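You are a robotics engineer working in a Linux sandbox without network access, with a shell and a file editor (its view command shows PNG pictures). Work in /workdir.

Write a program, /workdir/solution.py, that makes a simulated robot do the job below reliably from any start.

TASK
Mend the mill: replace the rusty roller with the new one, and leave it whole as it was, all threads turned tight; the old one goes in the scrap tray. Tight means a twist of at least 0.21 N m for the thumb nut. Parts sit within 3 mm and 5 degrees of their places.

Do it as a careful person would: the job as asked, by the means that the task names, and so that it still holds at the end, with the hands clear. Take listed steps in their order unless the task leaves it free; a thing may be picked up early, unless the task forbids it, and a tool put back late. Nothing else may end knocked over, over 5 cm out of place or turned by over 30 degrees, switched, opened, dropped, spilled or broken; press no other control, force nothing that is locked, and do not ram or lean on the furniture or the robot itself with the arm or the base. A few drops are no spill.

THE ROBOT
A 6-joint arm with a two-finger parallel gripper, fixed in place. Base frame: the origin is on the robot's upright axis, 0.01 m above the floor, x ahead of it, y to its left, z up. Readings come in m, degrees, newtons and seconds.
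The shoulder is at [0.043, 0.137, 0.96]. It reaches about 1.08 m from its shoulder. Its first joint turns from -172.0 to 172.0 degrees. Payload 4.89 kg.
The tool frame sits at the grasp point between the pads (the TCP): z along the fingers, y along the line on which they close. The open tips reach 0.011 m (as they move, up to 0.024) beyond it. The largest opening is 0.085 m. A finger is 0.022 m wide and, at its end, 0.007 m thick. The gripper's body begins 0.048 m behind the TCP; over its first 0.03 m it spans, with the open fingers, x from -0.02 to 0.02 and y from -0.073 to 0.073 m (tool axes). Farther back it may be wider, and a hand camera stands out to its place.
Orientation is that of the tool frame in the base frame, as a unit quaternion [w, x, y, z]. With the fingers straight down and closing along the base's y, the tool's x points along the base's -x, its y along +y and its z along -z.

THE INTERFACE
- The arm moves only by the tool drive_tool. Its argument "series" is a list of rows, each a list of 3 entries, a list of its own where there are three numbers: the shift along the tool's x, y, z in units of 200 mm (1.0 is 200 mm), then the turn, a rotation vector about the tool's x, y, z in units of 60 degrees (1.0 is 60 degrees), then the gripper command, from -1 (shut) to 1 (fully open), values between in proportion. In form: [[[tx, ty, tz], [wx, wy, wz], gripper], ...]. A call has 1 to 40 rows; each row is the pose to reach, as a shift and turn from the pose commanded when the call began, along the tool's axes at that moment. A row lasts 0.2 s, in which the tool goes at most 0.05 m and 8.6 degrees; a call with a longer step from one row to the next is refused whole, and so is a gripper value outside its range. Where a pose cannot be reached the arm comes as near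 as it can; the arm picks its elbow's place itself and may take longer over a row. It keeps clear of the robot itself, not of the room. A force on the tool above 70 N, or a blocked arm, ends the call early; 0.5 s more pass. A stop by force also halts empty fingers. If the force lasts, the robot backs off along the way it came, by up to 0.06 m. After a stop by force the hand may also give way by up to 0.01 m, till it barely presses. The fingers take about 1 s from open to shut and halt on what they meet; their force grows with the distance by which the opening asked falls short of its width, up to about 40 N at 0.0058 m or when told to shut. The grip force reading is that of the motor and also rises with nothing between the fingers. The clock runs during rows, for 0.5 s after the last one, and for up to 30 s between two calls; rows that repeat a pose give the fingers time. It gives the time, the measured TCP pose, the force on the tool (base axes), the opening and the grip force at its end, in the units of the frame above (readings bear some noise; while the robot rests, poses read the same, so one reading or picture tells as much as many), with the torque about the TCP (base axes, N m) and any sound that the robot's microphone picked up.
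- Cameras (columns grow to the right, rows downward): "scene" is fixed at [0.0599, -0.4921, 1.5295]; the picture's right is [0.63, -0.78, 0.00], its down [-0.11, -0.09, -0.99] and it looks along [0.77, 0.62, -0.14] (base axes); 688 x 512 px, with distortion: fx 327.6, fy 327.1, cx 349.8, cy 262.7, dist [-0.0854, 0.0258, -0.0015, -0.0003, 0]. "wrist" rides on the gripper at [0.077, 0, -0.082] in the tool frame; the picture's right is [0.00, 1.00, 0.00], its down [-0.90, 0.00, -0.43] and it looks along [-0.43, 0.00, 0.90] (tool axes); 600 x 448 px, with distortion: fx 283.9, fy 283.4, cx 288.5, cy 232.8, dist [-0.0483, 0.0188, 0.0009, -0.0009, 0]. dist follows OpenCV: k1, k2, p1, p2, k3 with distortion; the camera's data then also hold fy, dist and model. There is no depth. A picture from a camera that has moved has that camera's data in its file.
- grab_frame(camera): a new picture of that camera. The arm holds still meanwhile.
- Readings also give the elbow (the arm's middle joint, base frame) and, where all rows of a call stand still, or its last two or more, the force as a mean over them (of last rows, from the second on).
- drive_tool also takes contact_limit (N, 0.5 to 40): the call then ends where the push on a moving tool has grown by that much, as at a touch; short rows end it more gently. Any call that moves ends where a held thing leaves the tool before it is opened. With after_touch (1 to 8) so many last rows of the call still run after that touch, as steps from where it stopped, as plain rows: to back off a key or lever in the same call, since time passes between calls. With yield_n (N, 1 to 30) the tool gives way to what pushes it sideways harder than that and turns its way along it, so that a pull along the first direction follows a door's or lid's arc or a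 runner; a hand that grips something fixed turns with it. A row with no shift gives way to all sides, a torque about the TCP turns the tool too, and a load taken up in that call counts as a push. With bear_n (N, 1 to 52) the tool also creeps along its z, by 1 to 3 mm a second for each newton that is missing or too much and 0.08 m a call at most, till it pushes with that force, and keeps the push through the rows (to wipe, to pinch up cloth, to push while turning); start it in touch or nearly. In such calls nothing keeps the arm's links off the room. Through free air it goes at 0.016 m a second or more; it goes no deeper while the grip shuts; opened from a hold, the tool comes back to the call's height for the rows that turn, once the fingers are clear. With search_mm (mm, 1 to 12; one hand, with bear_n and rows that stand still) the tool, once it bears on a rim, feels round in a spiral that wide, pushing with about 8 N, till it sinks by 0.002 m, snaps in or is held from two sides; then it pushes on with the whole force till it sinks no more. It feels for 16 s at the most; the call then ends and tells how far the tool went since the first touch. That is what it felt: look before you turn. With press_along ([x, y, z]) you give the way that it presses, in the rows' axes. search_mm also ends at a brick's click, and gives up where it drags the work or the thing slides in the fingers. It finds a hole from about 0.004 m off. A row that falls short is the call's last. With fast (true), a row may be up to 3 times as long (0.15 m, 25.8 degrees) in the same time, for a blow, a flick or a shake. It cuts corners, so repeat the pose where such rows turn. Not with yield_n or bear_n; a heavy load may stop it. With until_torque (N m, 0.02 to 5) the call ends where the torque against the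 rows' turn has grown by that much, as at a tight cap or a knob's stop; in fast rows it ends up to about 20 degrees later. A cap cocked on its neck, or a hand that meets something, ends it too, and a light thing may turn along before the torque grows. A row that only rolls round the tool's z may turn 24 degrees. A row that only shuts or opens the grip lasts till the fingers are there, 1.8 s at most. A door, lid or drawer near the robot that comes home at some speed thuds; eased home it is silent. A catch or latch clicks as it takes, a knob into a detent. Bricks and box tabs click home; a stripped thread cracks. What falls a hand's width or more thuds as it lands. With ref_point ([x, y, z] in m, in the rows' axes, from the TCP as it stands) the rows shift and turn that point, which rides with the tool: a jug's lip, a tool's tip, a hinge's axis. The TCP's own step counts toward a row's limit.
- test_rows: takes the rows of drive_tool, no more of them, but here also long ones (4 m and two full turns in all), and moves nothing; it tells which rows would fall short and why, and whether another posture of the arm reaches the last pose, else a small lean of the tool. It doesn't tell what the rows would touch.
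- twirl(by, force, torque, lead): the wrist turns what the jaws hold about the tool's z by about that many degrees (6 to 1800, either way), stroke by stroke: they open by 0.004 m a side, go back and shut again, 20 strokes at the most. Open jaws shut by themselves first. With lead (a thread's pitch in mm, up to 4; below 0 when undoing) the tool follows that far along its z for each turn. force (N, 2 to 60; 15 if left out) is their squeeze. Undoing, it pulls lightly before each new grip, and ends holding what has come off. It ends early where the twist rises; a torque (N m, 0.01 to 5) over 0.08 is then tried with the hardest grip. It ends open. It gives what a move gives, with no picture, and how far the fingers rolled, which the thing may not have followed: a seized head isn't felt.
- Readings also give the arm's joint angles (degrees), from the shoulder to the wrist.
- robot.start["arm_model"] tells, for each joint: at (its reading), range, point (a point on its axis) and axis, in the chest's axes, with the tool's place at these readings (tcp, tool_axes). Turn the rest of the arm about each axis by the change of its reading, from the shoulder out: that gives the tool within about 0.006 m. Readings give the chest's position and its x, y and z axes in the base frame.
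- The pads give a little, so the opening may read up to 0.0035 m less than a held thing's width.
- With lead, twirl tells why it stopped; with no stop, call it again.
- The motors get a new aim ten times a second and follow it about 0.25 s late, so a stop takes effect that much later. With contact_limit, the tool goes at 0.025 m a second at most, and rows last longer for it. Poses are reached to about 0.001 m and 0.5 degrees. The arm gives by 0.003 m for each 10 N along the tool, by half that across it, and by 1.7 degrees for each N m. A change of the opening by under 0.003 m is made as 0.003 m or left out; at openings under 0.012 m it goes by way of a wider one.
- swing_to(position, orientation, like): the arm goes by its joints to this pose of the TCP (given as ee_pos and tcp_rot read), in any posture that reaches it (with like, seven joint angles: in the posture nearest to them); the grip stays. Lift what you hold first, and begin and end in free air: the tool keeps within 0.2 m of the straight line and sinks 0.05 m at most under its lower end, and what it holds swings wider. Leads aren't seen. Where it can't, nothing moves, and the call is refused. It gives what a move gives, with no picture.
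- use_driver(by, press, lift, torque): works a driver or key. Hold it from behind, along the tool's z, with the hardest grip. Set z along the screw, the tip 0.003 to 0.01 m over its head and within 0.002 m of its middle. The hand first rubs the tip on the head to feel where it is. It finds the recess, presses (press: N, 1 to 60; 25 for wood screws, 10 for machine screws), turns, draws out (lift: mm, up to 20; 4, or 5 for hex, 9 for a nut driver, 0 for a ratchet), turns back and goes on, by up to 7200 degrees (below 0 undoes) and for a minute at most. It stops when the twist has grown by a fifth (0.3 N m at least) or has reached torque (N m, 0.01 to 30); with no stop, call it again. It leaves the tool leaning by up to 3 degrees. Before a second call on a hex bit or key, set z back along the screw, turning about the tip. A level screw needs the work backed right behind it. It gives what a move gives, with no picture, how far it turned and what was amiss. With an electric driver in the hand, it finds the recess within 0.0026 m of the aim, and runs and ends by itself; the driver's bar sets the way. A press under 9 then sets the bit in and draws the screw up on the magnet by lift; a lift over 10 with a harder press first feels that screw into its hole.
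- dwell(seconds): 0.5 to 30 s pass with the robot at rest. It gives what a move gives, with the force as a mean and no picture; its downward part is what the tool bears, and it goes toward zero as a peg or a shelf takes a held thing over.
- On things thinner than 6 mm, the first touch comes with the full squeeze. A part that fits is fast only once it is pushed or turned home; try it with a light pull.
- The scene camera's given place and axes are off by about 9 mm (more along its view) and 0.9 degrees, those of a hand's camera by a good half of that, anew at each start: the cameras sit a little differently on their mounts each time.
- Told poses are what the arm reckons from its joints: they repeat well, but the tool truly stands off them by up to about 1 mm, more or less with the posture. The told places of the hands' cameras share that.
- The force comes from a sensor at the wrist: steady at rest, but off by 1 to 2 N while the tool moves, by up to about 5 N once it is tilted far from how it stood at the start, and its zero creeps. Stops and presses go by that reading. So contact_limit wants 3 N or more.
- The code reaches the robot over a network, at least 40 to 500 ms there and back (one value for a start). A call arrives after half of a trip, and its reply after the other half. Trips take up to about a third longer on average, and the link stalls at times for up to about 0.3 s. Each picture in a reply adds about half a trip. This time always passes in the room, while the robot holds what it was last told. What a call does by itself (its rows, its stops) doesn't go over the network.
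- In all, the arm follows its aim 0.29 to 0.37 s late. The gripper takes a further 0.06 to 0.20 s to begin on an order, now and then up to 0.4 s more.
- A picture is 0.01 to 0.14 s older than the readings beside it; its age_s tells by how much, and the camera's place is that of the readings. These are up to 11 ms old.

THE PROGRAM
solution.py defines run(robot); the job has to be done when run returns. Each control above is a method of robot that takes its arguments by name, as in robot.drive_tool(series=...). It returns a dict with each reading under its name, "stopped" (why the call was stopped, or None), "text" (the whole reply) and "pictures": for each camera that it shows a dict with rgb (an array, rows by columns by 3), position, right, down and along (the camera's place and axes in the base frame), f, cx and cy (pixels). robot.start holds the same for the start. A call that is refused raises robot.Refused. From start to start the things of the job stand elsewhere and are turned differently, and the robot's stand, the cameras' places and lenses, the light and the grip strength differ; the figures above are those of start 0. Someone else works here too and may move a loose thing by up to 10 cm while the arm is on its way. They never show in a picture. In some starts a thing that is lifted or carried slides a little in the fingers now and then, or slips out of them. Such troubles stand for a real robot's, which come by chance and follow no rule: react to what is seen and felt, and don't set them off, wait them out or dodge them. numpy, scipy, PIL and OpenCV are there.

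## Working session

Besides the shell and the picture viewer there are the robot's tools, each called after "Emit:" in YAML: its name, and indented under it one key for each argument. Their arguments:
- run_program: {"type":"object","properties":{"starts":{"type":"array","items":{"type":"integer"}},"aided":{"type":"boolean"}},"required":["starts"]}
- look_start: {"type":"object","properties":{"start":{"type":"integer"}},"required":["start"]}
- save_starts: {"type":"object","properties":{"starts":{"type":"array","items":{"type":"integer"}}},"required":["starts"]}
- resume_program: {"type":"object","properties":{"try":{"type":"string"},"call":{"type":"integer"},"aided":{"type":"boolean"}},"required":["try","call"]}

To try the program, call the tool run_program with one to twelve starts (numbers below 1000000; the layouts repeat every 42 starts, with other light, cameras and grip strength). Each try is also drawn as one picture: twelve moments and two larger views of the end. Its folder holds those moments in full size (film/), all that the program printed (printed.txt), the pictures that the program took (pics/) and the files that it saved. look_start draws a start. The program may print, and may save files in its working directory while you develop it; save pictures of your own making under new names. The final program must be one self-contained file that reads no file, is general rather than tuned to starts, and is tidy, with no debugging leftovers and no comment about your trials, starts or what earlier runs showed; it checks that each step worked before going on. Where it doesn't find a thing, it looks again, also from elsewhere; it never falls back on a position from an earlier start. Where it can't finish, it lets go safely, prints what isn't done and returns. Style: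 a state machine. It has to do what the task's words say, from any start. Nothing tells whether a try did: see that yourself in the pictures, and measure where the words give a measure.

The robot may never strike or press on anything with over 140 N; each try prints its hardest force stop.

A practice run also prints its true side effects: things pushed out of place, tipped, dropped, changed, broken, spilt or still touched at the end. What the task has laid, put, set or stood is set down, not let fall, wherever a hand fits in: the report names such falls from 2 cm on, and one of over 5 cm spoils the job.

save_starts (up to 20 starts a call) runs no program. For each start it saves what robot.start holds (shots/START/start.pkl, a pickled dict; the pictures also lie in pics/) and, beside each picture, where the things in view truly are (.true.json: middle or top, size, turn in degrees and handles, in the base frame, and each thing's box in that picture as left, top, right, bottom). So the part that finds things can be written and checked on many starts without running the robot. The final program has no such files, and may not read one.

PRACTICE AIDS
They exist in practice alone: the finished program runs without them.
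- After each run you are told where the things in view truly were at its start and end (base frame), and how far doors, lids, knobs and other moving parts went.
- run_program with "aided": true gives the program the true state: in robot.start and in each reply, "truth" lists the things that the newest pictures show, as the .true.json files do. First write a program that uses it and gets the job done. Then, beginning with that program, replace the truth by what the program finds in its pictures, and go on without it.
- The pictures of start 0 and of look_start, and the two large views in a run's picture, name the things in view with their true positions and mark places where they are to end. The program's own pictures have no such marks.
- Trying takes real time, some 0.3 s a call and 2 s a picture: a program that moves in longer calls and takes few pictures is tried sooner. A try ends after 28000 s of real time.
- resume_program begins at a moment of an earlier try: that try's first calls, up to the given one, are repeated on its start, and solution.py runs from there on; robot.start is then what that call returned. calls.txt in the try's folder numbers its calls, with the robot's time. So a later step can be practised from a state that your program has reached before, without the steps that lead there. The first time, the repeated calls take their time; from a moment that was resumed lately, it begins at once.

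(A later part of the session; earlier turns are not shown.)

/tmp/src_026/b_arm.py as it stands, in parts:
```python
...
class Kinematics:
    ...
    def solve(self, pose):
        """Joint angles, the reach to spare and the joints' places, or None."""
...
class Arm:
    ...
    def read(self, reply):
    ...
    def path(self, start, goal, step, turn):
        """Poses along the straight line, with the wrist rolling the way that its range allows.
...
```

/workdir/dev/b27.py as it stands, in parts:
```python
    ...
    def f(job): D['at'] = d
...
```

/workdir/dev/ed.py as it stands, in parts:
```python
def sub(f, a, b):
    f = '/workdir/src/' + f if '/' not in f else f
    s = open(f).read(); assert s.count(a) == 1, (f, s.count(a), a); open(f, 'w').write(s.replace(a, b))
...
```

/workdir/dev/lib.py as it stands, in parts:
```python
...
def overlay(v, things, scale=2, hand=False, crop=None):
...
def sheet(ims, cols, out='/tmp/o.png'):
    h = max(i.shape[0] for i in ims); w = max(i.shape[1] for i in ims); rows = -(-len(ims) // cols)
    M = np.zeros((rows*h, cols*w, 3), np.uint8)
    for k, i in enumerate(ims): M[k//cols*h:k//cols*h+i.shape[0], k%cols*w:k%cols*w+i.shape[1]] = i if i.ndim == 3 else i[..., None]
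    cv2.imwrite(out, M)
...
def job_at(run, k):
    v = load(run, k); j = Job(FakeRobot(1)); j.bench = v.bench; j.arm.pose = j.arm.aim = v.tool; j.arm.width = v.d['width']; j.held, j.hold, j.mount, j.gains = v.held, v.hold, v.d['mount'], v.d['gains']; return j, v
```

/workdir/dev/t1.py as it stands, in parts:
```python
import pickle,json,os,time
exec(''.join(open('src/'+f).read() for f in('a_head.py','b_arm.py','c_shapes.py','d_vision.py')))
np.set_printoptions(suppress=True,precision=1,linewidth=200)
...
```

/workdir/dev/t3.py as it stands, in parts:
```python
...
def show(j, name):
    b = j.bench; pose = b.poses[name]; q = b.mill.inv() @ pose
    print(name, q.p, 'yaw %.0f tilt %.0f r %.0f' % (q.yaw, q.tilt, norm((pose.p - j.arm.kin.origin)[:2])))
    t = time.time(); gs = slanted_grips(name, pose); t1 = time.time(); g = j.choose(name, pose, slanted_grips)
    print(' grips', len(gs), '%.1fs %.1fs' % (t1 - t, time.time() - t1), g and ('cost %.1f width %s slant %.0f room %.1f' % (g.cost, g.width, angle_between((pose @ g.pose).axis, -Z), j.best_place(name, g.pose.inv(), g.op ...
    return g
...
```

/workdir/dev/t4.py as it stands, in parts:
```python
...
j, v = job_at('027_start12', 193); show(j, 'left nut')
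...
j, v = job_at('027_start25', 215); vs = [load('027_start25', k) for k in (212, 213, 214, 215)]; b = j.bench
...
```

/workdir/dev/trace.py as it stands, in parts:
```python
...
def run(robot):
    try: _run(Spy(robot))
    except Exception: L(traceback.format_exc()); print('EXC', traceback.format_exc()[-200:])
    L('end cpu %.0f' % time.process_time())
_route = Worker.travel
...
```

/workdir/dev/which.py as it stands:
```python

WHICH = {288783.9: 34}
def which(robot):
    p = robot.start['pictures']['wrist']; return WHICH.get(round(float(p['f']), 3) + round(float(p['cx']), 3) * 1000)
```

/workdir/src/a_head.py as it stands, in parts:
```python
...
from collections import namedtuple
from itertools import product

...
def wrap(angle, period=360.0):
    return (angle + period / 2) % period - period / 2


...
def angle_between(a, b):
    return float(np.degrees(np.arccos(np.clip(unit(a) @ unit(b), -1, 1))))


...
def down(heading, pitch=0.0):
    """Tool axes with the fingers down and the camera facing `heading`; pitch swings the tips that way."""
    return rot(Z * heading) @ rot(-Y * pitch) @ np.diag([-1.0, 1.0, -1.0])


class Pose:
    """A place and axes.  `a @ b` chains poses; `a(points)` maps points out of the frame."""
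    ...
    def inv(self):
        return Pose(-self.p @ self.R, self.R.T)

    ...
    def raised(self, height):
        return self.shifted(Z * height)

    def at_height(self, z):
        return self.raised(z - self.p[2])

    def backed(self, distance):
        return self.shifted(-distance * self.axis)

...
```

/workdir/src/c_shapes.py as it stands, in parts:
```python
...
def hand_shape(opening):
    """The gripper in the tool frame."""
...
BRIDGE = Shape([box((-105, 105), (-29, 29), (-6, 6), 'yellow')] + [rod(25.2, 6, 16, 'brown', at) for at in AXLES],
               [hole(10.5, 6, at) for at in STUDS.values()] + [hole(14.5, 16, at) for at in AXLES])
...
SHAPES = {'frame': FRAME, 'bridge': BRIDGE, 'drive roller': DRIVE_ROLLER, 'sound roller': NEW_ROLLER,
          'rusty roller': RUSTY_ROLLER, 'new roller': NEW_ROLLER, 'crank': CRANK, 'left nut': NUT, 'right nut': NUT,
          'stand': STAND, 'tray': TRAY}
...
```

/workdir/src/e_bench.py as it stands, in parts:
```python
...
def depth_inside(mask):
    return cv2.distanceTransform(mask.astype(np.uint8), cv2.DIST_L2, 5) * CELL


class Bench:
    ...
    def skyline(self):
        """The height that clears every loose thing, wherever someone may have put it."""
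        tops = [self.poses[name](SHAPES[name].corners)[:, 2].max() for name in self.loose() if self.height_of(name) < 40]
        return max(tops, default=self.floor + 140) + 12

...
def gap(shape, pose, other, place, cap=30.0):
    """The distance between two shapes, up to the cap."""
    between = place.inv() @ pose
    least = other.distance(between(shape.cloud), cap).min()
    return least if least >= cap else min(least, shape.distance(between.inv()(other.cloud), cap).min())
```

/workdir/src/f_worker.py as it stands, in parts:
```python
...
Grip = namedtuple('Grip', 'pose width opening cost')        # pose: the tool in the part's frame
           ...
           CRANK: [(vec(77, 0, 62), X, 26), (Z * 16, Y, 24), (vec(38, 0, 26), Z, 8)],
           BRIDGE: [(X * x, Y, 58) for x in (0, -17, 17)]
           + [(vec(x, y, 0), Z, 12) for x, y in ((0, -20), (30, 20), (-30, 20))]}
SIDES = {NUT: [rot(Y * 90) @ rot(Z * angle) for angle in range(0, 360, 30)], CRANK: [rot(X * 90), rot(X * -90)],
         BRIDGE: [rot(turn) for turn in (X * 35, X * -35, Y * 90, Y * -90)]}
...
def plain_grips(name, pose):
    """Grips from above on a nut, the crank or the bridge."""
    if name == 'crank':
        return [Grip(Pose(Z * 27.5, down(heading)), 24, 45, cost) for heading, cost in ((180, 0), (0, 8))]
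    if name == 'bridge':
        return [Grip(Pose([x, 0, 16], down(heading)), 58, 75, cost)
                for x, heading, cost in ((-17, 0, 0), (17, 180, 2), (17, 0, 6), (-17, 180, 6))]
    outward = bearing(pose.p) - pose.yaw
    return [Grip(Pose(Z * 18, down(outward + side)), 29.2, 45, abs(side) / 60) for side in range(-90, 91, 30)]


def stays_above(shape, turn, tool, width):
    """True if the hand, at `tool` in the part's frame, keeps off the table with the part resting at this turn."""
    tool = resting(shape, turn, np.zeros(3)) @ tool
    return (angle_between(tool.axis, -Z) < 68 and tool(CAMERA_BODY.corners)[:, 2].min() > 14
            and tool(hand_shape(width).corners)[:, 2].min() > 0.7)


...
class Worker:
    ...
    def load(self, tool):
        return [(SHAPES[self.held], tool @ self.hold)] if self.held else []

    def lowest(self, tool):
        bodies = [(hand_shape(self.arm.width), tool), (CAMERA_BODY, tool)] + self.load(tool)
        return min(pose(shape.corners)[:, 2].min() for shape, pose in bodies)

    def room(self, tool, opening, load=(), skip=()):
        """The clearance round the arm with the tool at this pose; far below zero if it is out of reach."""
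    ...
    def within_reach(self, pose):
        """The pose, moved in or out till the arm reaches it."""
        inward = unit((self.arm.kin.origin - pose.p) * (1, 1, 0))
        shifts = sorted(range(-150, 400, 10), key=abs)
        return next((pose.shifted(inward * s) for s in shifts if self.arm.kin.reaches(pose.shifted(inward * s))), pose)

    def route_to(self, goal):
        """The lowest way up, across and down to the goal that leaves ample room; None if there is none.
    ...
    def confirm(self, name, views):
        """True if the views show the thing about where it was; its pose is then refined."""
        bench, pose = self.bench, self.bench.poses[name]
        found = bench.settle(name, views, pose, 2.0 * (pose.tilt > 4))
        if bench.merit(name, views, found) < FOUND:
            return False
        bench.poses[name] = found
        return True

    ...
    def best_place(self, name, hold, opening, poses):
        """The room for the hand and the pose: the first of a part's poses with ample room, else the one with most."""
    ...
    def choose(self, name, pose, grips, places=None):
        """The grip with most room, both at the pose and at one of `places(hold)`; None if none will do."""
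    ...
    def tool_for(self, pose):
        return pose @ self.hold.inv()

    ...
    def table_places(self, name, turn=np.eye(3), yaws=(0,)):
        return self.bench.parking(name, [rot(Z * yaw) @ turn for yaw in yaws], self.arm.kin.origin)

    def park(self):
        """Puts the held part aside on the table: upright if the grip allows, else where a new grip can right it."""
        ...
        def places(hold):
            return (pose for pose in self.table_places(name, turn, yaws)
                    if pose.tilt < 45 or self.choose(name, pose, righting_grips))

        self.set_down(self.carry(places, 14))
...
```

```bash
cd /workdir && cat > /tmp/e7.py <<'EOF'
exec(open('/workdir/dev/ed.py').read())
sub('f_worker.py', "for x in (0, -17, 17)]", "for x in (0, -15, 15, -30, 30)]")
EOF
python /tmp/e7.py; python dev/t4.py 2>&1 | grep -A1 'tilt 37'
python - <<'EOF'
import pickle, glob, os, numpy as np
def key(s): return str(np.round(list(s['ee_pos']) + list(s['pictures']['wrist']['position']), 4).tolist())
t = {key(pickle.load(open(f,'rb'))): int(f.split('/')[1]) for f in glob.glob('shots/*/start.pkl')}
print(len(t))
open('dev/which.py','w').write("\nWHICH = %r\ndef which(robot):\n    s = robot.start; return WHICH.get(str(np.round(list(s['ee_pos']) + list(s['pictures']['wrist']['position']), 4).tolist()))\n" % t)
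EOF
cat > dev/t5.py <<'EOF'
exec(open('/workdir/dev/lib.py').read())
exec(open('/workdir/dev/t3.py').read().split("j, v = job_at")[0].split('\n', 1)[1])
class Done(Exception): pass
def chain(j, name):
    b = j.bench; b.inland = depth_inside(b.top)
    for k in range(4):
        if j.choose(name, b.poses[name], plain_grips): print(' upright'); return
        g = show(j, name)
        if not g: return
        j.grip, j.held, j.hold, j.taken_from = g, name, g.pose.inv(), b.poses.pop(name); j.arm.pose = j.arm.aim = (j.taken_from @ g.pose).raised(25); j.arm.width = g.width
        def carry(places, h):
            t = time.time(); room, pose = j.best_place(name, j.hold, g.opening, places(j.hold)); print(' place room', room, '%.1fs' % (time.time() - t), 'route', j.route_to(j.tool_for(pose.raised(50))) is not None); return pose
        j.carry = carry; j.set_down = lambda pose: b.poses.__setitem__(name, pose)
        j.park(); j.held = None
chain(job_at('026_start12', 86)[0], 'left nut'); chain(job_at('026_start17', 101)[0], 'crank'); chain(job_at('027_start17', 30)[0], 'crank')
EOF
python dev/t5.py
```

```text
bridge [  1.49 -12.58  25.72] yaw -5 tilt 37 r 695
 grips 148 0.2s 0.2s None
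--
bridge [  1.55 -12.55  25.6 ] yaw -5 tilt 37 r 695
 grips 150 0.2s 0.2s cost 8.2 width 58 slant 37 room 12.0
54
left nut [-117.13   92.2  -127.09] yaw -137 tilt 178 r 802
 grips 134 0.3s 0.3s cost 47.1 width 29.2 slant 2 room 12.0
 place room 12.0 0.3s route True
left nut [-200.     30.   -127.78] yaw -137 tilt 178 r 763
 grips 134 0.2s 0.2s cost 28.6 width 29.2 slant 49 room 12.0
 place room 7.448129128102892 81.9s route True
left nut [-200.     10.   -120.54] yaw -32 tilt 90 r 744
 grips 172 0.2s 0.2s cost 6.0 width 29.2 slant 30 room 12.0
 place room 12.0 0.1s route True
 upright
crank [ -53.82  247.84 -121.91] yaw -152 tilt 91 r 953
 grips 201 0.4s 0.2s cost 40.0 width 26 slant 1 room 12.0
 place room 12.0 4.7s route True
crank [ 205.4    60.81 -122.54] yaw 73 tilt 91 r 790
 grips 201 0.1s 0.1s cost 4.4 width 26 slant 41 room 12.0
 place room 5.095999755900152 1.3s route True
 upright
crank [ 175.09  103.44 -123.51] yaw 127 tilt 90 r 825
 grips 203 0.1s 0.2s cost 40.0 width 26 slant 1 room 12.0
 place room 12.0 3.4s route True
crank [ 213.45   65.89 -122.62] yaw 82 tilt 90 r 797
 grips 203 0.3s 0.4s cost 8.0 width 26 slant 30 room 10.5
 place room 12.0 0.8s route True
 upright
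```

```bash
cd /workdir && cat > /tmp/e8.py <<'EOF'
exec(open('/workdir/dev/ed.py').read())
sub('f_worker.py', "for x in (0, -15, 15, -30, 30)]", "for x in (0, -17, 17)]")
sub('f_worker.py', "(17, 0, 6), (-17, 180, 6))]", "(17, 0, 6), (-17, 180, 6), (-30, 0, 12), (30, 180, 12))]")
sub('f_worker.py', """        return [Grip(Pose([x, 0, 16], down(heading)), 58, 75, cost)
                for x, heading, cost in (""", """        return [Grip(Pose([x, 0, 16], down(heading)), 58, 75, cost) for x, heading, cost
                in (""")
sub('f_worker.py', """            return (pose for pose in self.table_places(name, turn, yaws)
                    if pose.tilt < 45 or self.choose(name, pose, righting_grips))
""", """            poses = self.table_places(name, turn, yaws)
            return poses if turn[2, 2] > 0.7 else islice((p for p in poses if self.choose(name, p, righting_grips)), 40)
""")
sub('a_head.py', "import product", "import islice, product")
sub('f_worker.py', "2.0 * (pose.tilt > 4))", "2.0 * (abs(wrap(pose.tilt, 180)) > 4))")
EOF
python /tmp/e8.py; python dev/t5.py | grep -c upright; sed -i 's/^PLAN = .*/PLAN = {6: (12, 100), 13: (25, 140), 29: (130, 60), 30: (70, 35)}/' dev/b27.py
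sed -i "s/    L('end cpu %.0f' % time.process_time())/    import resource; L('end cpu %.0f mem %.0f' % (time.process_time(), resource.getrusage(0).ru_maxrss \/ 1000))/" dev/trace.py
./mk.sh "dev/which.py dev/inject.py dev/slips.py dev/b27.py"
rm -rf runs/0[01]*/pics runs/02[0-4]*/pics
```

```text
3
2097 solution.py
```

Emit:
run_program:
  starts: [11,16,12,17,4,6,13,29,30,28]
  aided: true

```text
start 11: the program ran to its end; ended at 3242 s after 1157 calls; force stops 0; side effects: none; picture: runs/028_start11/film.png
truly, at the start (base frame, m): drive roller middle [0.654, 0.603, 0.828], turned -30.0 degrees; roller middle [0.606, 0.603, 0.817], turned -45.0 degrees; roller middle [0.832, 0.524, 0.802], turned 123.0 degrees; bridge plate middle [0.642, 0.591, 0.869], turned -45.0 degrees; bronze bush middle [0.654, 0.603, 0.874], turned -45.0 degrees; bronze bush middle [0.606, 0.603, 0.874], turned -45.0 degrees; bronze bush middle [0.654, 0.555, 0.874], turned -45.0 degrees; mill crank middle [0.634, 0.567, 0.923], turned -120.0 degrees; thumb nut middle [0.58, 0.653, 0.882], turned -45.0 degrees; thumb nut middle [0.704, 0.528, 0.882], turned -45.0 degrees; rusty roller middle [0.654, 0.555, 0.817], turned -45.0 degrees; scrap tray top [0.882, 0.313, 0.738], turned -44.0 degrees
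truly, at the end (base frame, m): drive roller middle [0.654, 0.603, 0.828], turned -30.0 degrees; roller middle [0.607, 0.603, 0.817], turned -45.0 degrees; roller middle [0.655, 0.554, 0.817], turned 165.0 degrees; bridge plate middle [0.643, 0.591, 0.869], turned -45.0 degrees; bronze bush middle [0.654, 0.602, 0.875], turned -45.0 degrees; bronze bush middle [0.607, 0.603, 0.876], turned -45.0 degrees; bronze bush middle [0.655, 0.554, 0.875], turned -45.0 degrees; mill crank middle [0.48, 0.712, 0.764], turned -121.0 degrees; thumb nut middle [0.564, 0.73, 0.741], turned 57.0 degrees; thumb nut middle [0.678, 0.4, 0.741], turned 100.0 degrees; rusty roller middle [0.892, 0.307, 0.763], turned 140.0 degrees; scrap tray top [0.882, 0.313, 0.738], turned -44.0 degrees
Trouble in "take off the bridge": dropped
Trouble in "tighten the left nut": dropped
Trouble in "tighten the left nut": the fingers do not get round the left nut
Trouble in "tighten the left nut": the fingers do not get round the left nut
Trouble in "tighten the left nut": the fingers do not get round the left nut
Not done: tighten the left nut; tighten the right nut; seat the bushes; put on the crank; check the tray; withdraw

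start 16: the program ran to its end; ended at 1309 s after 268 calls; force stops 0; side effects: none; picture: runs/028_start16/film.png
truly, at the start (base frame, m): drive roller middle [0.18, 0.783, 0.835], turned 11.0 degrees; roller middle [0.144, 0.751, 0.825], turned -4.0 degrees; roller middle [0.362, 0.808, 0.81], turned 176.0 degrees; bridge plate middle [0.179, 0.766, 0.877], turned -4.0 degrees; bronze bush middle [0.144, 0.751, 0.882], turned -4.0 degrees; bronze bush middle [0.212, 0.747, 0.882], turned -4.0 degrees; mill crank middle [0.188, 0.743, 0.931], turned -79.0 degrees; thumb nut middle [0.091, 0.772, 0.89], turned -4.0 degrees; thumb nut middle [0.267, 0.76, 0.89], turned -4.0 degrees; rusty roller middle [0.212, 0.747, 0.825], turned -4.0 degrees; scrap tray top [0.545, 0.785, 0.746], turned 23.0 degrees
truly, at the end (base frame, m): drive roller middle [0.18, 0.783, 0.835], turned 11.0 degrees; roller middle [0.144, 0.751, 0.825], turned -4.0 degrees; roller middle [0.362, 0.808, 0.81], turned 176.0 degrees; bridge plate middle [0.056, 0.653, 0.758], turned -20.0 degrees; bronze bush middle [0.05, 0.638, 0.753], turned -20.0 degrees; bronze bush middle [0.03, 0.681, 0.753], turned -20.0 degrees; bronze bush middle [0.094, 0.658, 0.753], turned -21.0 degrees; mill crank middle [0.298, 0.978, 0.755], turned 91.0 degrees; thumb nut middle [-0.017, 0.829, 0.749], turned 134.0 degrees; thumb nut middle [0.208, 0.895, 0.749], turned 138.0 degrees; rusty roller middle [0.212, 0.747, 0.825], turned -4.0 degrees; scrap tray top [0.545, 0.785, 0.746], turned 23.0 degrees
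Trouble in "take off the crank": it slipped out of the fingers
Trouble in "take off the crank": the crank is not to be seen
Trouble in "take off the bridge": dropped
Trouble in "take off the bridge": there is no free place for the bridge
Trouble in "take off the bridge": there is no free place for the bridge
Trouble in "take off the bridge": there is no free place for the bridge
While letting go: there is no free place for the bridge
Not done: take off the bridge; clear the tray; draw the rusty roller; scrap the rusty roller; gather the parts; fit the new roller; put on the bridge; tighten the left nut; tighten the right nut; seat the bushes; put on the crank; check the tray; withdraw

start 12: the program ran to its end; ended at 2201 s after 802 calls; force stops 0; side effects: none; picture: runs/028_start12/film.png
truly, at the start (base frame, m): drive roller middle [0.5, 0.559, 0.835], turned -26.0 degrees; roller middle [0.452, 0.556, 0.824], turned -41.0 degrees; roller middle [0.577, 0.402, 0.809], turned 38.0 degrees; bridge plate middle [0.489, 0.546, 0.876], turned -41.0 degrees; bronze bush middle [0.452, 0.556, 0.881], turned -41.0 degrees; bronze bush middle [0.503, 0.511, 0.881], turned -41.0 degrees; mill crank middle [0.482, 0.523, 0.93], turned -116.0 degrees; thumb nut middle [0.423, 0.605, 0.889], turned -41.0 degrees; thumb nut middle [0.555, 0.488, 0.889], turned -41.0 degrees; rusty roller middle [0.503, 0.511, 0.824], turned -41.0 degrees; scrap tray top [0.764, 0.347, 0.745], turned -26.0 degrees
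truly, at the end (base frame, m): drive roller middle [0.5, 0.559, 0.835], turned -26.0 degrees; roller middle [0.452, 0.556, 0.824], turned -41.0 degrees; roller middle [0.503, 0.511, 0.824], turned 108.0 degrees; bridge plate middle [0.489, 0.546, 0.876], turned -41.0 degrees; bronze bush middle [0.5, 0.559, 0.881], turned -41.0 degrees; bronze bush middle [0.452, 0.556, 0.881], turned -41.0 degrees; bronze bush middle [0.503, 0.511, 0.882], turned -41.0 degrees; mill crank middle [0.619, 0.604, 0.754], turned -9.0 degrees; thumb nut middle [0.423, 0.605, 0.889], turned 179.0 degrees; thumb nut middle [0.555, 0.488, 0.889], turned 43.0 degrees; rusty roller middle [0.758, 0.331, 0.77], turned 150.0 degrees; scrap tray top [0.764, 0.347, 0.745], turned -26.0 degrees
Trouble in "take off the bridge": it slipped out of the fingers
Trouble in "tighten the right nut": dropped
Trouble in "put on the crank": it slipped out of the fingers
Trouble in "put on the crank": there is no free way for the arm
Trouble in "put on the crank": there is no free way for the arm
Trouble in "put on the crank": there is no free way for the arm
Not done: put on the crank; check the tray; withdraw

start 17: the program ran to its end; ended at 1687 s after 553 calls; force stops 0; side effects: none; picture: runs/028_start17/film.png
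truly, at the start (base frame, m): drive roller middle [0.561, 0.518, 0.837], turned -30.0 degrees; roller middle [0.513, 0.518, 0.826], turned -45.0 degrees; roller middle [0.59, 0.35, 0.811], turned 52.0 degrees; bridge plate middle [0.549, 0.506, 0.878], turned -45.0 degrees; bronze bush middle [0.561, 0.518, 0.883], turned -45.0 degrees; bronze bush middle [0.513, 0.518, 0.883], turned -45.0 degrees; bronze bush middle [0.561, 0.47, 0.883], turned -45.0 degrees; mill crank middle [0.541, 0.483, 0.932], turned -120.0 degrees; thumb nut middle [0.486, 0.568, 0.891], turned -45.0 degrees; thumb nut middle [0.612, 0.444, 0.891], turned -45.0 degrees; rusty roller middle [0.561, 0.47, 0.826], turned -45.0 degrees; scrap tray top [0.873, 0.248, 0.747], turned -72.0 degrees
truly, at the end (base frame, m): drive roller middle [0.561, 0.518, 0.837], turned -29.0 degrees; roller middle [0.513, 0.518, 0.826], turned -45.0 degrees; roller middle [0.562, 0.47, 0.826], turned 135.0 degrees; bridge plate middle [0.549, 0.506, 0.878], turned -45.0 degrees; bronze bush middle [0.561, 0.518, 0.883], turned -45.0 degrees; bronze bush middle [0.513, 0.518, 0.883], turned -45.0 degrees; bronze bush middle [0.561, 0.47, 0.883], turned -45.0 degrees; mill crank middle [0.853, 0.746, 0.774], turned -128.0 degrees; thumb nut middle [0.486, 0.568, 0.891], turned 176.0 degrees; thumb nut middle [0.612, 0.444, 0.891], turned -17.0 degrees; rusty roller middle [0.853, 0.265, 0.772], turned 145.0 degrees; scrap tray top [0.873, 0.248, 0.747], turned -72.0 degrees
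Trouble in "take off the crank": dropped
Trouble in "draw the rusty roller": dropped
Trouble in "put on the crank": the hand has no room at the crank
Trouble in "put on the crank": the hand has no room at the crank
Trouble in "put on the crank": the hand has no room at the crank
Trouble in "put on the crank": the hand has no room at the crank
Not done: put on the crank; check the tray; withdraw

start 4: the program ran to its end; ended at 1802 s after 658 calls; force stops 0; side effects: none; picture: runs/028_start4/film.png
truly, at the start (base frame, m): drive roller middle [0.474, -0.624, 0.83], turned -161.0 degrees; roller middle [0.505, -0.588, 0.819], turned -176.0 degrees; roller middle [0.275, -0.526, 0.804], turned -177.0 degrees; bridge plate middle [0.473, -0.607, 0.871], turned -176.0 degrees; bronze bush middle [0.474, -0.624, 0.876], turned -176.0 degrees; bronze bush middle [0.505, -0.588, 0.876], turned -176.0 degrees; bronze bush middle [0.438, -0.592, 0.876], turned -176.0 degrees; mill crank middle [0.461, -0.585, 0.925], turned 109.0 degrees; thumb nut middle [0.56, -0.601, 0.884], turned -176.0 degrees; thumb nut middle [0.385, -0.613, 0.884], turned -176.0 degrees; rusty roller middle [0.438, -0.592, 0.819], turned -176.0 degrees; scrap tray top [0.114, -0.715, 0.74], turned -155.0 degrees
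truly, at the end (base frame, m): drive roller middle [0.474, -0.624, 0.83], turned -160.0 degrees; roller middle [0.505, -0.588, 0.819], turned -176.0 degrees; roller middle [0.437, -0.592, 0.819], turned 93.0 degrees; bridge plate middle [0.473, -0.607, 0.871], turned -176.0 degrees; bronze bush middle [0.475, -0.625, 0.876], turned -176.0 degrees; bronze bush middle [0.505, -0.588, 0.876], turned -176.0 degrees; bronze bush middle [0.437, -0.593, 0.876], turned -176.0 degrees; mill crank middle [0.46, -0.586, 0.925], turned 110.0 degrees; thumb nut middle [0.56, -0.601, 0.884], turned -97.0 degrees; thumb nut middle [0.385, -0.613, 0.884], turned -42.0 degrees; rusty roller middle [0.121, -0.729, 0.764], turned -139.0 degrees; scrap tray top [0.114, -0.715, 0.74], turned -155.0 degrees; scrap tray middle [0.114, -0.715, 0.751], turned -155.0 degrees

start 6: the program ran to its end; ended at 2286 s after 673 calls; force stops 0; side effects: none; picture: runs/028_start6/film.png
truly, at the start (base frame, m): drive roller middle [0.195, 0.8, 0.841], turned 9.0 degrees; roller middle [0.158, 0.77, 0.83], turned -6.0 degrees; roller middle [0.453, 0.866, 0.815], turned -22.0 degrees; bridge plate middle [0.193, 0.783, 0.882], turned -6.0 degrees; mill crank middle [0.201, 0.76, 0.936], turned -81.0 degrees; thumb nut middle [0.106, 0.793, 0.895], turned -6.0 degrees; rusty roller middle [0.225, 0.762, 0.83], turned -6.0 degrees; scrap tray top [0.564, 0.686, 0.751], turned 8.0 degrees
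truly, at the end (base frame, m): drive roller middle [0.195, 0.8, 0.841], turned 9.0 degrees; roller middle [0.158, 0.77, 0.83], turned -7.0 degrees; roller middle [0.453, 0.866, 0.815], turned -22.0 degrees; bridge plate middle [0.193, 0.783, 0.882], turned -6.0 degrees; bronze bush middle [0.195, 0.8, 0.889], turned -6.0 degrees; bronze bush middle [0.158, 0.77, 0.888], turned -7.0 degrees; bronze bush middle [0.225, 0.763, 0.888], turned -6.0 degrees; mill crank middle [0.201, 0.759, 0.937], turned -81.0 degrees; thumb nut middle [0.106, 0.793, 0.895], turned -158.0 degrees; thumb nut middle [0.281, 0.773, 0.895], turned 90.0 degrees; rusty roller middle [0.225, 0.763, 0.83], turned -7.0 degrees; scrap tray top [0.564, 0.686, 0.751], turned 8.0 degrees
Trouble in "take off the bridge": dropped
Trouble in "take off the bridge": it slipped out of the fingers
Trouble in "put on the bridge": dropped

start 13: the program ran to its end; ended at 938 s after 224 calls; force stops 0; side effects: mill feed right on the floor; picture: runs/028_start13/film.png
truly, at the start (base frame, m): drive roller middle [0.137, 0.865, 0.827], turned 18.0 degrees; roller middle [0.105, 0.829, 0.817], turned 3.0 degrees; roller middle [0.149, 0.703, 0.802], turned -65.0 degrees; bridge plate middle [0.138, 0.848, 0.869], turned 3.0 degrees; bronze bush middle [0.137, 0.865, 0.874], turned 3.0 degrees; bronze bush middle [0.105, 0.829, 0.874], turned 3.0 degrees; bronze bush middle [0.173, 0.833, 0.874], turned 3.0 degrees; mill crank middle [0.15, 0.826, 0.923], turned -72.0 degrees; thumb nut middle [0.05, 0.843, 0.882], turned 3.0 degrees; thumb nut middle [0.226, 0.853, 0.882], turned 3.0 degrees; rusty roller middle [0.173, 0.833, 0.817], turned 3.0 degrees; scrap tray top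 [0.446, 0.907, 0.738], turned 26.0 degrees
truly, at the end (base frame, m): drive roller middle [0.137, 0.865, 0.827], turned 18.0 degrees; roller middle [0.105, 0.829, 0.817], turned 3.0 degrees; roller middle [0.282, 0.104, 0.019], turned -151.0 degrees; bridge plate middle [0.14, 0.746, 0.76], turned 6.0 degrees; bronze bush middle [0.141, 0.733, 0.748], turned 6.0 degrees; bronze bush middle [0.104, 0.761, 0.759], turned 6.0 degrees; bronze bush middle [0.172, 0.767, 0.76], turned 6.0 degrees; mill crank middle [-0.061, 0.826, 0.764], turned -72.0 degrees; thumb nut middle [-0.026, 0.908, 0.741], turned 103.0 degrees; thumb nut middle [0.304, 0.749, 0.741], turned 160.0 degrees; rusty roller middle [0.173, 0.833, 0.817], turned 3.0 degrees; scrap tray top [0.446, 0.907, 0.738], turned 26.0 degrees
Trouble in "take off the bridge": dropped
Trouble in "put on the bridge": the hand has no room at the bridge
Trouble in "put on the bridge": the hand has no room at the bridge
Trouble in "put on the bridge": the hand has no room at the bridge
Trouble in "put on the bridge": the hand has no room at the bridge
Not done: put on the bridge; tighten the left nut; tighten the right nut; seat the bushes; put on the crank; withdraw

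start 29: the program ran to its end; ended at 1322 s after 498 calls; force stops 0; side effects: none; picture: runs/028_start29/film.png
truly, at the start (base frame, m): drive roller middle [0.623, 0.547, 0.829], turned -23.0 degrees; roller middle [0.575, 0.541, 0.818], turned -38.0 degrees; roller middle [0.815, 0.51, 0.803], turned 165.0 degrees; bridge plate middle [0.612, 0.533, 0.87], turned -38.0 degrees; bronze bush middle [0.575, 0.541, 0.875], turned -38.0 degrees; bronze bush middle [0.629, 0.499, 0.875], turned -38.0 degrees; mill crank middle [0.607, 0.509, 0.924], turned -113.0 degrees; thumb nut middle [0.543, 0.587, 0.883], turned -38.0 degrees; thumb nut middle [0.682, 0.479, 0.883], turned -38.0 degrees; rusty roller middle [0.629, 0.499, 0.818], turned -38.0 degrees; scrap tray top [0.9, 0.383, 0.739], turned -30.0 degrees
truly, at the end (base frame, m): drive roller middle [0.623, 0.547, 0.829], turned -23.0 degrees; roller middle [0.575, 0.541, 0.818], turned -38.0 degrees; roller middle [0.815, 0.51, 0.803], turned 165.0 degrees; bridge plate middle [0.422, 0.588, 0.84], turned -177.0 degrees; bronze bush middle [0.426, 0.605, 0.841], turned 102.0 degrees; bronze bush middle [0.428, 0.572, 0.874], turned 100.0 degrees; bronze bush middle [0.428, 0.572, 0.806], turned -102.0 degrees; mill crank middle [0.485, 0.696, 0.765], turned 22.0 degrees; thumb nut middle [0.406, 0.757, 0.742], turned 98.0 degrees; thumb nut middle [0.739, 0.599, 0.742], turned 103.0 degrees; rusty roller middle [0.629, 0.499, 0.818], turned -38.0 degrees; scrap tray top [0.9, 0.383, 0.739], turned -30.0 degrees
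Trouble in "take off the bridge": dropped
Trouble in "take off the bridge": the fingers do not get round the bridge
Trouble in "take off the bridge": the fingers do not get round the bridge
Trouble in "take off the bridge": the fingers do not get round the bridge
Not done: take off the bridge; a2; put on the bridge; tighten the left nut; tighten the right nut; seat the bushes; put on the crank; withdraw

start 30: the program ran to its end; ended at 1096 s after 252 calls; force stops 0; side effects: none; picture: runs/028_start30/film.png
truly, at the start (base frame, m): drive roller middle [0.083, 0.707, 0.837], turned 9.0 degrees; roller middle [0.046, 0.676, 0.826], turned -6.0 degrees; roller middle [0.259, 0.759, 0.811], turned -170.0 degrees; bridge plate middle [0.081, 0.69, 0.878], turned -6.0 degrees; bronze bush middle [0.083, 0.707, 0.883], turned -6.0 degrees; bronze bush middle [0.046, 0.676, 0.883], turned -6.0 degrees; bronze bush middle [0.113, 0.669, 0.883], turned -6.0 degrees; mill crank middle [0.089, 0.666, 0.932], turned -81.0 degrees; thumb nut middle [-0.006, 0.699, 0.891], turned -6.0 degrees; thumb nut middle [0.169, 0.681, 0.891], turned -6.0 degrees; rusty roller middle [0.113, 0.669, 0.826], turned -6.0 degrees; scrap tray top [0.461, 0.716, 0.747], turned -11.0 degrees
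truly, at the end (base frame, m): drive roller middle [0.083, 0.707, 0.837], turned 9.0 degrees; roller middle [0.046, 0.677, 0.826], turned -6.0 degrees; roller middle [0.259, 0.759, 0.811], turned -170.0 degrees; bridge plate middle [0.034, 0.573, 0.763], turned -20.0 degrees; bronze bush middle [0.028, 0.558, 0.755], turned -22.0 degrees; bronze bush middle [0.008, 0.6, 0.755], turned -20.0 degrees; bronze bush middle [0.072, 0.577, 0.754], turned -20.0 degrees; mill crank middle [0.095, 0.819, 0.773], turned -171.0 degrees; thumb nut middle [-0.09, 0.779, 0.75], turned 146.0 degrees; thumb nut middle [0.349, 0.753, 0.75], turned 132.0 degrees; rusty roller middle [0.113, 0.669, 0.826], turned -5.0 degrees; scrap tray top [0.461, 0.716, 0.747], turned -11.0 degrees
Trouble in "take off the bridge": dropped
Trouble in "put on the bridge": dropped
Trouble in "put on the bridge": there is no free place for the bridge
Trouble in "put on the bridge": there is no free place for the bridge
Trouble in "put on the bridge": there is no free place for the bridge
While letting go: there is no free place for the bridge
Not done: put on the bridge; tighten the left nut; tighten the right nut; seat the bushes; put on the crank; withdraw

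start 28: the program ran to its end; ended at 2072 s after 728 calls; force stops 0; side effects: none; picture: runs/028_start28/film.png
truly, at the start (base frame, m): drive roller middle [0.622, 0.541, 0.837], turned -24.0 degrees; roller middle [0.574, 0.536, 0.827], turned -39.0 degrees; roller middle [0.68, 0.356, 0.812], turned 3.0 degrees; bridge plate middle [0.611, 0.528, 0.879], turned -39.0 degrees; bronze bush middle [0.622, 0.541, 0.884], turned -39.0 degrees; bronze bush middle [0.574, 0.536, 0.884], turned -39.0 degrees; bronze bush middle [0.627, 0.493, 0.884], turned -39.0 degrees; mill crank middle [0.605, 0.504, 0.933], turned -114.0 degrees; thumb nut middle [0.543, 0.583, 0.892], turned -39.0 degrees; thumb nut middle [0.679, 0.472, 0.892], turned -39.0 degrees; rusty roller middle [0.627, 0.493, 0.827], turned -39.0 degrees; scrap tray top [0.935, 0.253, 0.748], turned -39.0 degrees
truly, at the end (base frame, m): drive roller middle [0.622, 0.541, 0.837], turned -24.0 degrees; roller middle [0.574, 0.536, 0.827], turned -39.0 degrees; roller middle [0.626, 0.493, 0.827], turned 80.0 degrees; bridge plate middle [0.41, 0.755, 0.76], turned 28.0 degrees; bronze bush middle [0.417, 0.741, 0.755], turned 27.0 degrees; bronze bush middle [0.372, 0.754, 0.755], turned 28.0 degrees; bronze bush middle [0.432, 0.785, 0.755], turned 28.0 degrees; mill crank middle [0.516, 0.695, 0.774], turned -159.0 degrees; thumb nut middle [0.433, 0.531, 0.751], turned -106.0 degrees; thumb nut middle [0.794, 0.468, 0.751], turned 102.0 degrees; rusty roller middle [0.924, 0.239, 0.772], turned 140.0 degrees; scrap tray top [0.935, 0.253, 0.748], turned -39.0 degrees
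Trouble in "undo the left nut": dropped
Trouble in "scrap the rusty roller": dropped
Trouble in "put on the bridge": dropped
Trouble in "put on the bridge": there is no free place for the bridge
Trouble in "put on the bridge": there is no free place for the bridge
Trouble in "put on the bridge": there is no free place for the bridge
While letting go: there is no free place for the bridge
Not done: put on the bridge; tighten the left nut; tighten the right nut; seat the bushes; put on the crank; check the tray; withdraw
```

```bash
cd /workdir; W=200 ./lg '028_start4' 'TORQUE|end cpu'; W=90 ./lg '028_start6' . | sed -n '/seat the bushes/,/put on the crank/p'; W=120 ./lg 028_start11 . | sed -n '/DROP left nut/,$p' | sed -n '5,19p'; W=120 ./lg 028_start29 . | grep -B14 -m1 'do not get round' | head -9;  grep -h 'end cpu' runs/028*/log.txt | sed 's/.*end//' | tr '\n' ';'
```

```text
# 028_start4
627 p93 TORQUE left nut [0.16, -0.05, -0.18, -0.06, -0.1, -0.21, -0.12, -0.15, -0.29, -0.18, -0.13, -0.06]
656 p93 TORQUE right nut [0.05, -0.13, -0.28, -0.18, 0.08, -0.25, -0.12, -0.15, -0.27, -0.12, -0.21, -0.2]
658 p93 end cpu 79 mem 249
622 p123 == seat the bushes
628 p125 bush_rise [2] (0.00 17.00) -> 0.15 
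628 p125 bush_rise [2] (-34.00 -17.00) -> -0.59 
628 p125 bush_rise [2] (34.00 -17.00) -> -0.21 
628 p125 == put on the crank
441 p82 TRUE left nut (array([-153.9, 43.2, -127.7]), 0)
448 p84 find left nut [2] -> ([-154.3 42.4 -128.3] y45.8 t0.0 0.76) (3s cpu)
448 p84 find left nut [2] [20] -> ([-154.3 42.4 -128.3] y45.9 t0.0 0.76) (6s cpu)
454 p86 find left nut [4] [1] -> ([-154.2 42.5 -128.3] y51.0 t0.0 0.74) 
454 p86 == tighten the left nut
454 p86 choose left nut [-154.2 42.5 -128.3] y51.0 t0.0 . -> grip(h47 l-0 o45) 
459 p88 merit left nut 2 [-153.9 42.7 -128.3] y49.9 t0.0 0.55
464 p90 find left nut [4] -> ([-154. 42.6 -128.3] y49.2 t0.0 0.76) (6s cpu)
464 p90 find left nut [4] [20] -> ([-154. 42.6 -128.3] y50.4 t0.0 0.77) (8s cpu)
471 p92 find left nut [6] [1] -> ([-153.9 42.8 -128.3] y52.0 t0.0 0.52) 
477 p94 find left nut [6] -> ([-153.9 42.6 -128.3] y50.9 t0.0 0.76) (3s cpu)
484 p96 find left nut [8] [1] -> ([-153.9 42.8 -128.3] y44.9 t0.0 0.55) 
489 p98 find left nut [6] -> ([-153.9 42.7 -128.3] y50.3 t0.0 0.62) (3s cpu)
496 p100 find left nut [8] [1] -> ([-154. 42.7 -128.3] y47.3 t0.0 0.59) 
502 p102 find left nut [6] -> ([-154.1 42.7 -128.3] y50.7 t0.0 0.67) (6s cpu)
267 p51 unmoved bridge . -> True 
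269 p51 touch [-160.2 -52.9 2.6] y-137.8 t50.1 short 17.7 F [1.8 1.6 4.3]
276 p53 merit bridge 2 [-183.9 -74.1 -30.2] y-157.4 t90.1 1.11
276 p53 choose bridge [-183.9 -74.1 -30.2] y-157.4 t90.1 . None -> grip(h-0 l40 o74) 
281 p54 all_as_known . [439.5 589.2 862.] -> True 
283 p55 merit bridge 1 [-184. -73.6 -30.3] y-157.6 t90.1 0.90
283 p55 unmoved bridge . -> True 
285 p55 touch [-160.6 -53. 3.] y-138.0 t49.9 short 17.7 F [1.3 1.9 3.8]
292 p57 merit bridge 2 [-184. -74.2 -29.9] y-146.8 t90.1 1.08
 cpu 549 mem 274; cpu 389 mem 249; cpu 254 mem 259; cpu 643 mem 257; cpu 183 mem 258; cpu 426 mem 252; cpu 366 mem 260; cpu 351 mem 251; cpu 79 mem 249; cpu 690 mem 266;
```

```bash
cd /workdir
W=100 ./lg 028_start11 'merit left nut 1' | tail -4; W=110 ./lg 028_start12 . | grep -B5 -m1 'no free way'; W=110 ./lg 028_start16 'TRUE crank|find crank' | head -9; cat > /tmp/v.py <<'EOF'
exec(open('/workdir/dev/lib.py').read())
a = load('028_start29', 55); b = load('028_start16', 16); c = load('028_start16', 17)
sheet([cv2.resize(i, None, fx=.7, fy=.7) for i in (overlay(a, [(BRIDGE, a.bench.poses['bridge'])], 1), overlay(b, [], 1), overlay(c, [], 1))], 3)
j, v = job_at('028_start29', 55); p = j.bench.poses['bridge']; g = j.choose('bridge', p, slanted_grips); print(g.pose.inv()(BRIDGE.corners[:8]).round())
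EOF
python /tmp/v.py
```

```text
985 p250 merit left nut 1 [-154.3 43. -128.3] y47.5 t0.0 0.22
1036 p266 merit left nut 1 [-153.8 43. -128.3] y48.2 t0.0 0.19
1087 p282 merit left nut 1 [-153.8 42.8 -128.3] y49.3 t0.0 0.24
1151 p302 merit left nut 1 [-154.2 42.8 -128.3] y50.0 t0.0 0.23
770 p141 find crank [2] -> ([5.9 141.3 -123.8] y32.4 t88.6 1.02) (20s cpu)
777 p143 find crank [4] [1] -> ([5.7 141.3 -122.7] y32.6 t89.9 1.00) (14s cpu)
777 p143 choose crank [5.7 141.3 -122.7] y32.6 t89.9 . -> None 
783 p145 merit crank 2 [5.6 141.6 -122.5] y32.3 t90.6 1.13
783 p145 choose crank [5.6 141.6 -122.5] y32.3 t90.6 . None -> grip(h-90 l50 o42) 
784 p145 !! Trouble('there is no free way for the arm')
# 028_start16
64 p15 TRUE crank (array([105. , 218.5, -120.7]), 91)
71 p17 find crank [2] -> ([70.2 177. -123.] y95.5 t89.7 0.75) (25s cpu)
71 p17 find crank [2] [22] -> ([-5.7 158.1 -24.7] y103.9 t30.0 0.46) (60s cpu)
76 p19 find crank [4] [1] -> ([70.3 176.9 -123.9] y95.7 t88.6 0.65) (13s cpu)
88 p23 find crank [4] -> ([69.9 176.6 -123.9] y95.6 t88.4 0.63) (24s cpu)
88 p23 find crank [4] [15] -> ([69.9 176.6 -123.9] y95.6 t88.4 0.63) (65s cpu)
94 p25 find crank [6] [1] -> ([69.8 176.7 -123.6] y95.6 t88.9 0.57) (13s cpu)
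100 p27 find crank [6] -> ([69.9 176.5 -123.6] y95.6 t88.6 0.62) (27s cpu)
[[ 79. -29. -35.]
 [-82. -29. 100.]
 [-82.  29. 100.]
 [ 79.  29. -35.]
 [ 72. -29. -44.]
 [-89. -29.  91.]
 [-89.  29.  91.]
 [ 72.  29. -44.]]
```

View /tmp/o.png

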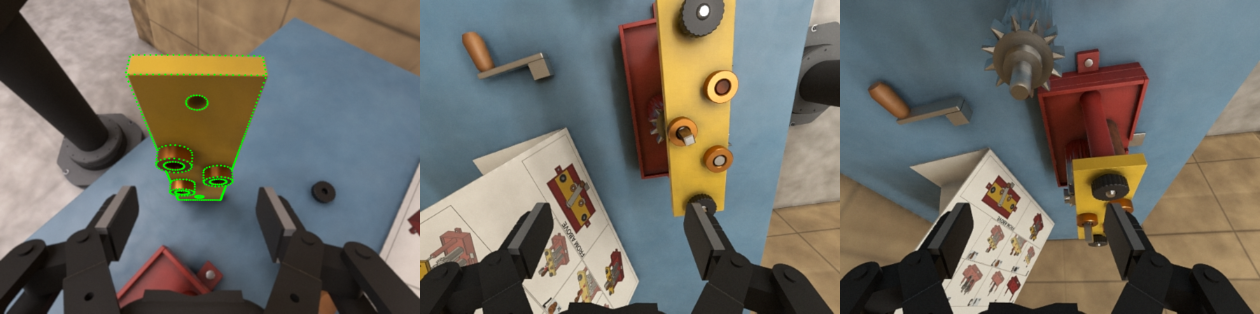

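```bash
cd /workdir && cat > /tmp/v.py <<'EOF'
exec(open('/workdir/dev/lib.py').read())
j, v = job_at('028_start29', 55); b = j.bench; p = b.poses['bridge']; g = j.choose('bridge', p, slanted_grips); t = (p @ g.pose).backed(14)
print('29', {n: round(float(gap(hand_shape(74), t, SHAPES[n], q)), 1) for n, q in b.poses.items() if gap(hand_shape(74), t, SHAPES[n], q) < 30}, 'stud in tool', t.inv()(b.mill([-88, 0, 21])), 'square', t.inv()(b.mill([0, 17, 38])), 'chain', b.mill.inv()(j.arm.kin.solve(t)['chain']).round().tolist())
j, v = job_at('028_start12', 145); b = j.bench; b.inland = depth_inside(b.top); p = b.poses['crank']; g = j.choose('crank', p, slanted_grips); t = (p @ g.pose).backed(45); j.arm.width = 42
t = j.within_reach(t.raised(b.skyline() - j.lowest(t) + 3)); print('12', j.route_to(t))
h = max(t.p[2], j.arm.aim.p[2]) + 50
print([(round(s['spare']), round(s['roll']), round(s['bend']), round(j.room(q, 42))) for q in j.arm.path(j.within_reach(j.arm.aim.at_height(h)), j.within_reach(t.at_height(h)), 40, 25) for s in [j.arm.kin.solve(q)]])
for run in ('028_start16', '028_start30', '028_start28'):
    k = max(int(f[-7:-4]) for f in glob.glob('runs/%s/v*.pkl' % run)); j, v = job_at(run, k); b = j.bench; b.inland = depth_inside(b.top)
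    tool = j.hold.inv(); turn = next(t for t in SIDES[BRIDGE] if stays_above(BRIDGE, t, tool, 58)); ps = j.table_places('bridge', turn, range(0, 360, 45))
    rooms = np.array([j.best_place('bridge', j.hold, 74, [q])[0] for q in ps[::3]]); ok = np.array([bool(j.choose('bridge', q, righting_grips)) if r > 0 else False for q, r in zip(ps[::3], rooms)])
    print(run, Pose(R=turn).tilt, 'slant %.0f' % angle_between(turn @ tool.axis, -Z), len(ps), (rooms > 0).sum(), ok.sum())
EOF
timeout 560 python /tmp/v.py
```

```text
29 {'frame': 1.6, 'bridge': 7.3} stud in tool [-43.18  -9.13 -83.84] square [ -79.3   -55.41 -153.66] chain [[-12.0, -405.0, 303.0], [87.0, -33.0, 226.0], [-43.0, 1.0, 226.0], [-24.0, 69.0, 156.0]]
12 [<__main__.Pose object at 0x7f39a01a2db0>, <__main__.Pose object at 0x7f39a01d3dd0>, <__main__.Pose object at 0x7f39a01d19d0>, <__main__.Pose object at 0x7f39a01d33b0>]
[(79, 87, 119, 30), (116, 69, 118, 30), (162, 44, 111, 7), (196, 20, 101, -2), (215, -3, 88, 11), (215, -26, 76, 14), (205, -44, 69, 30), (198, -51, 66, 30)]
028_start16 89.99999999999999 slant 60 364 34 33
028_start30 89.99999999999999 slant 60 364 31 31
028_start28 89.99999999999999 slant 60 364 30 29
```

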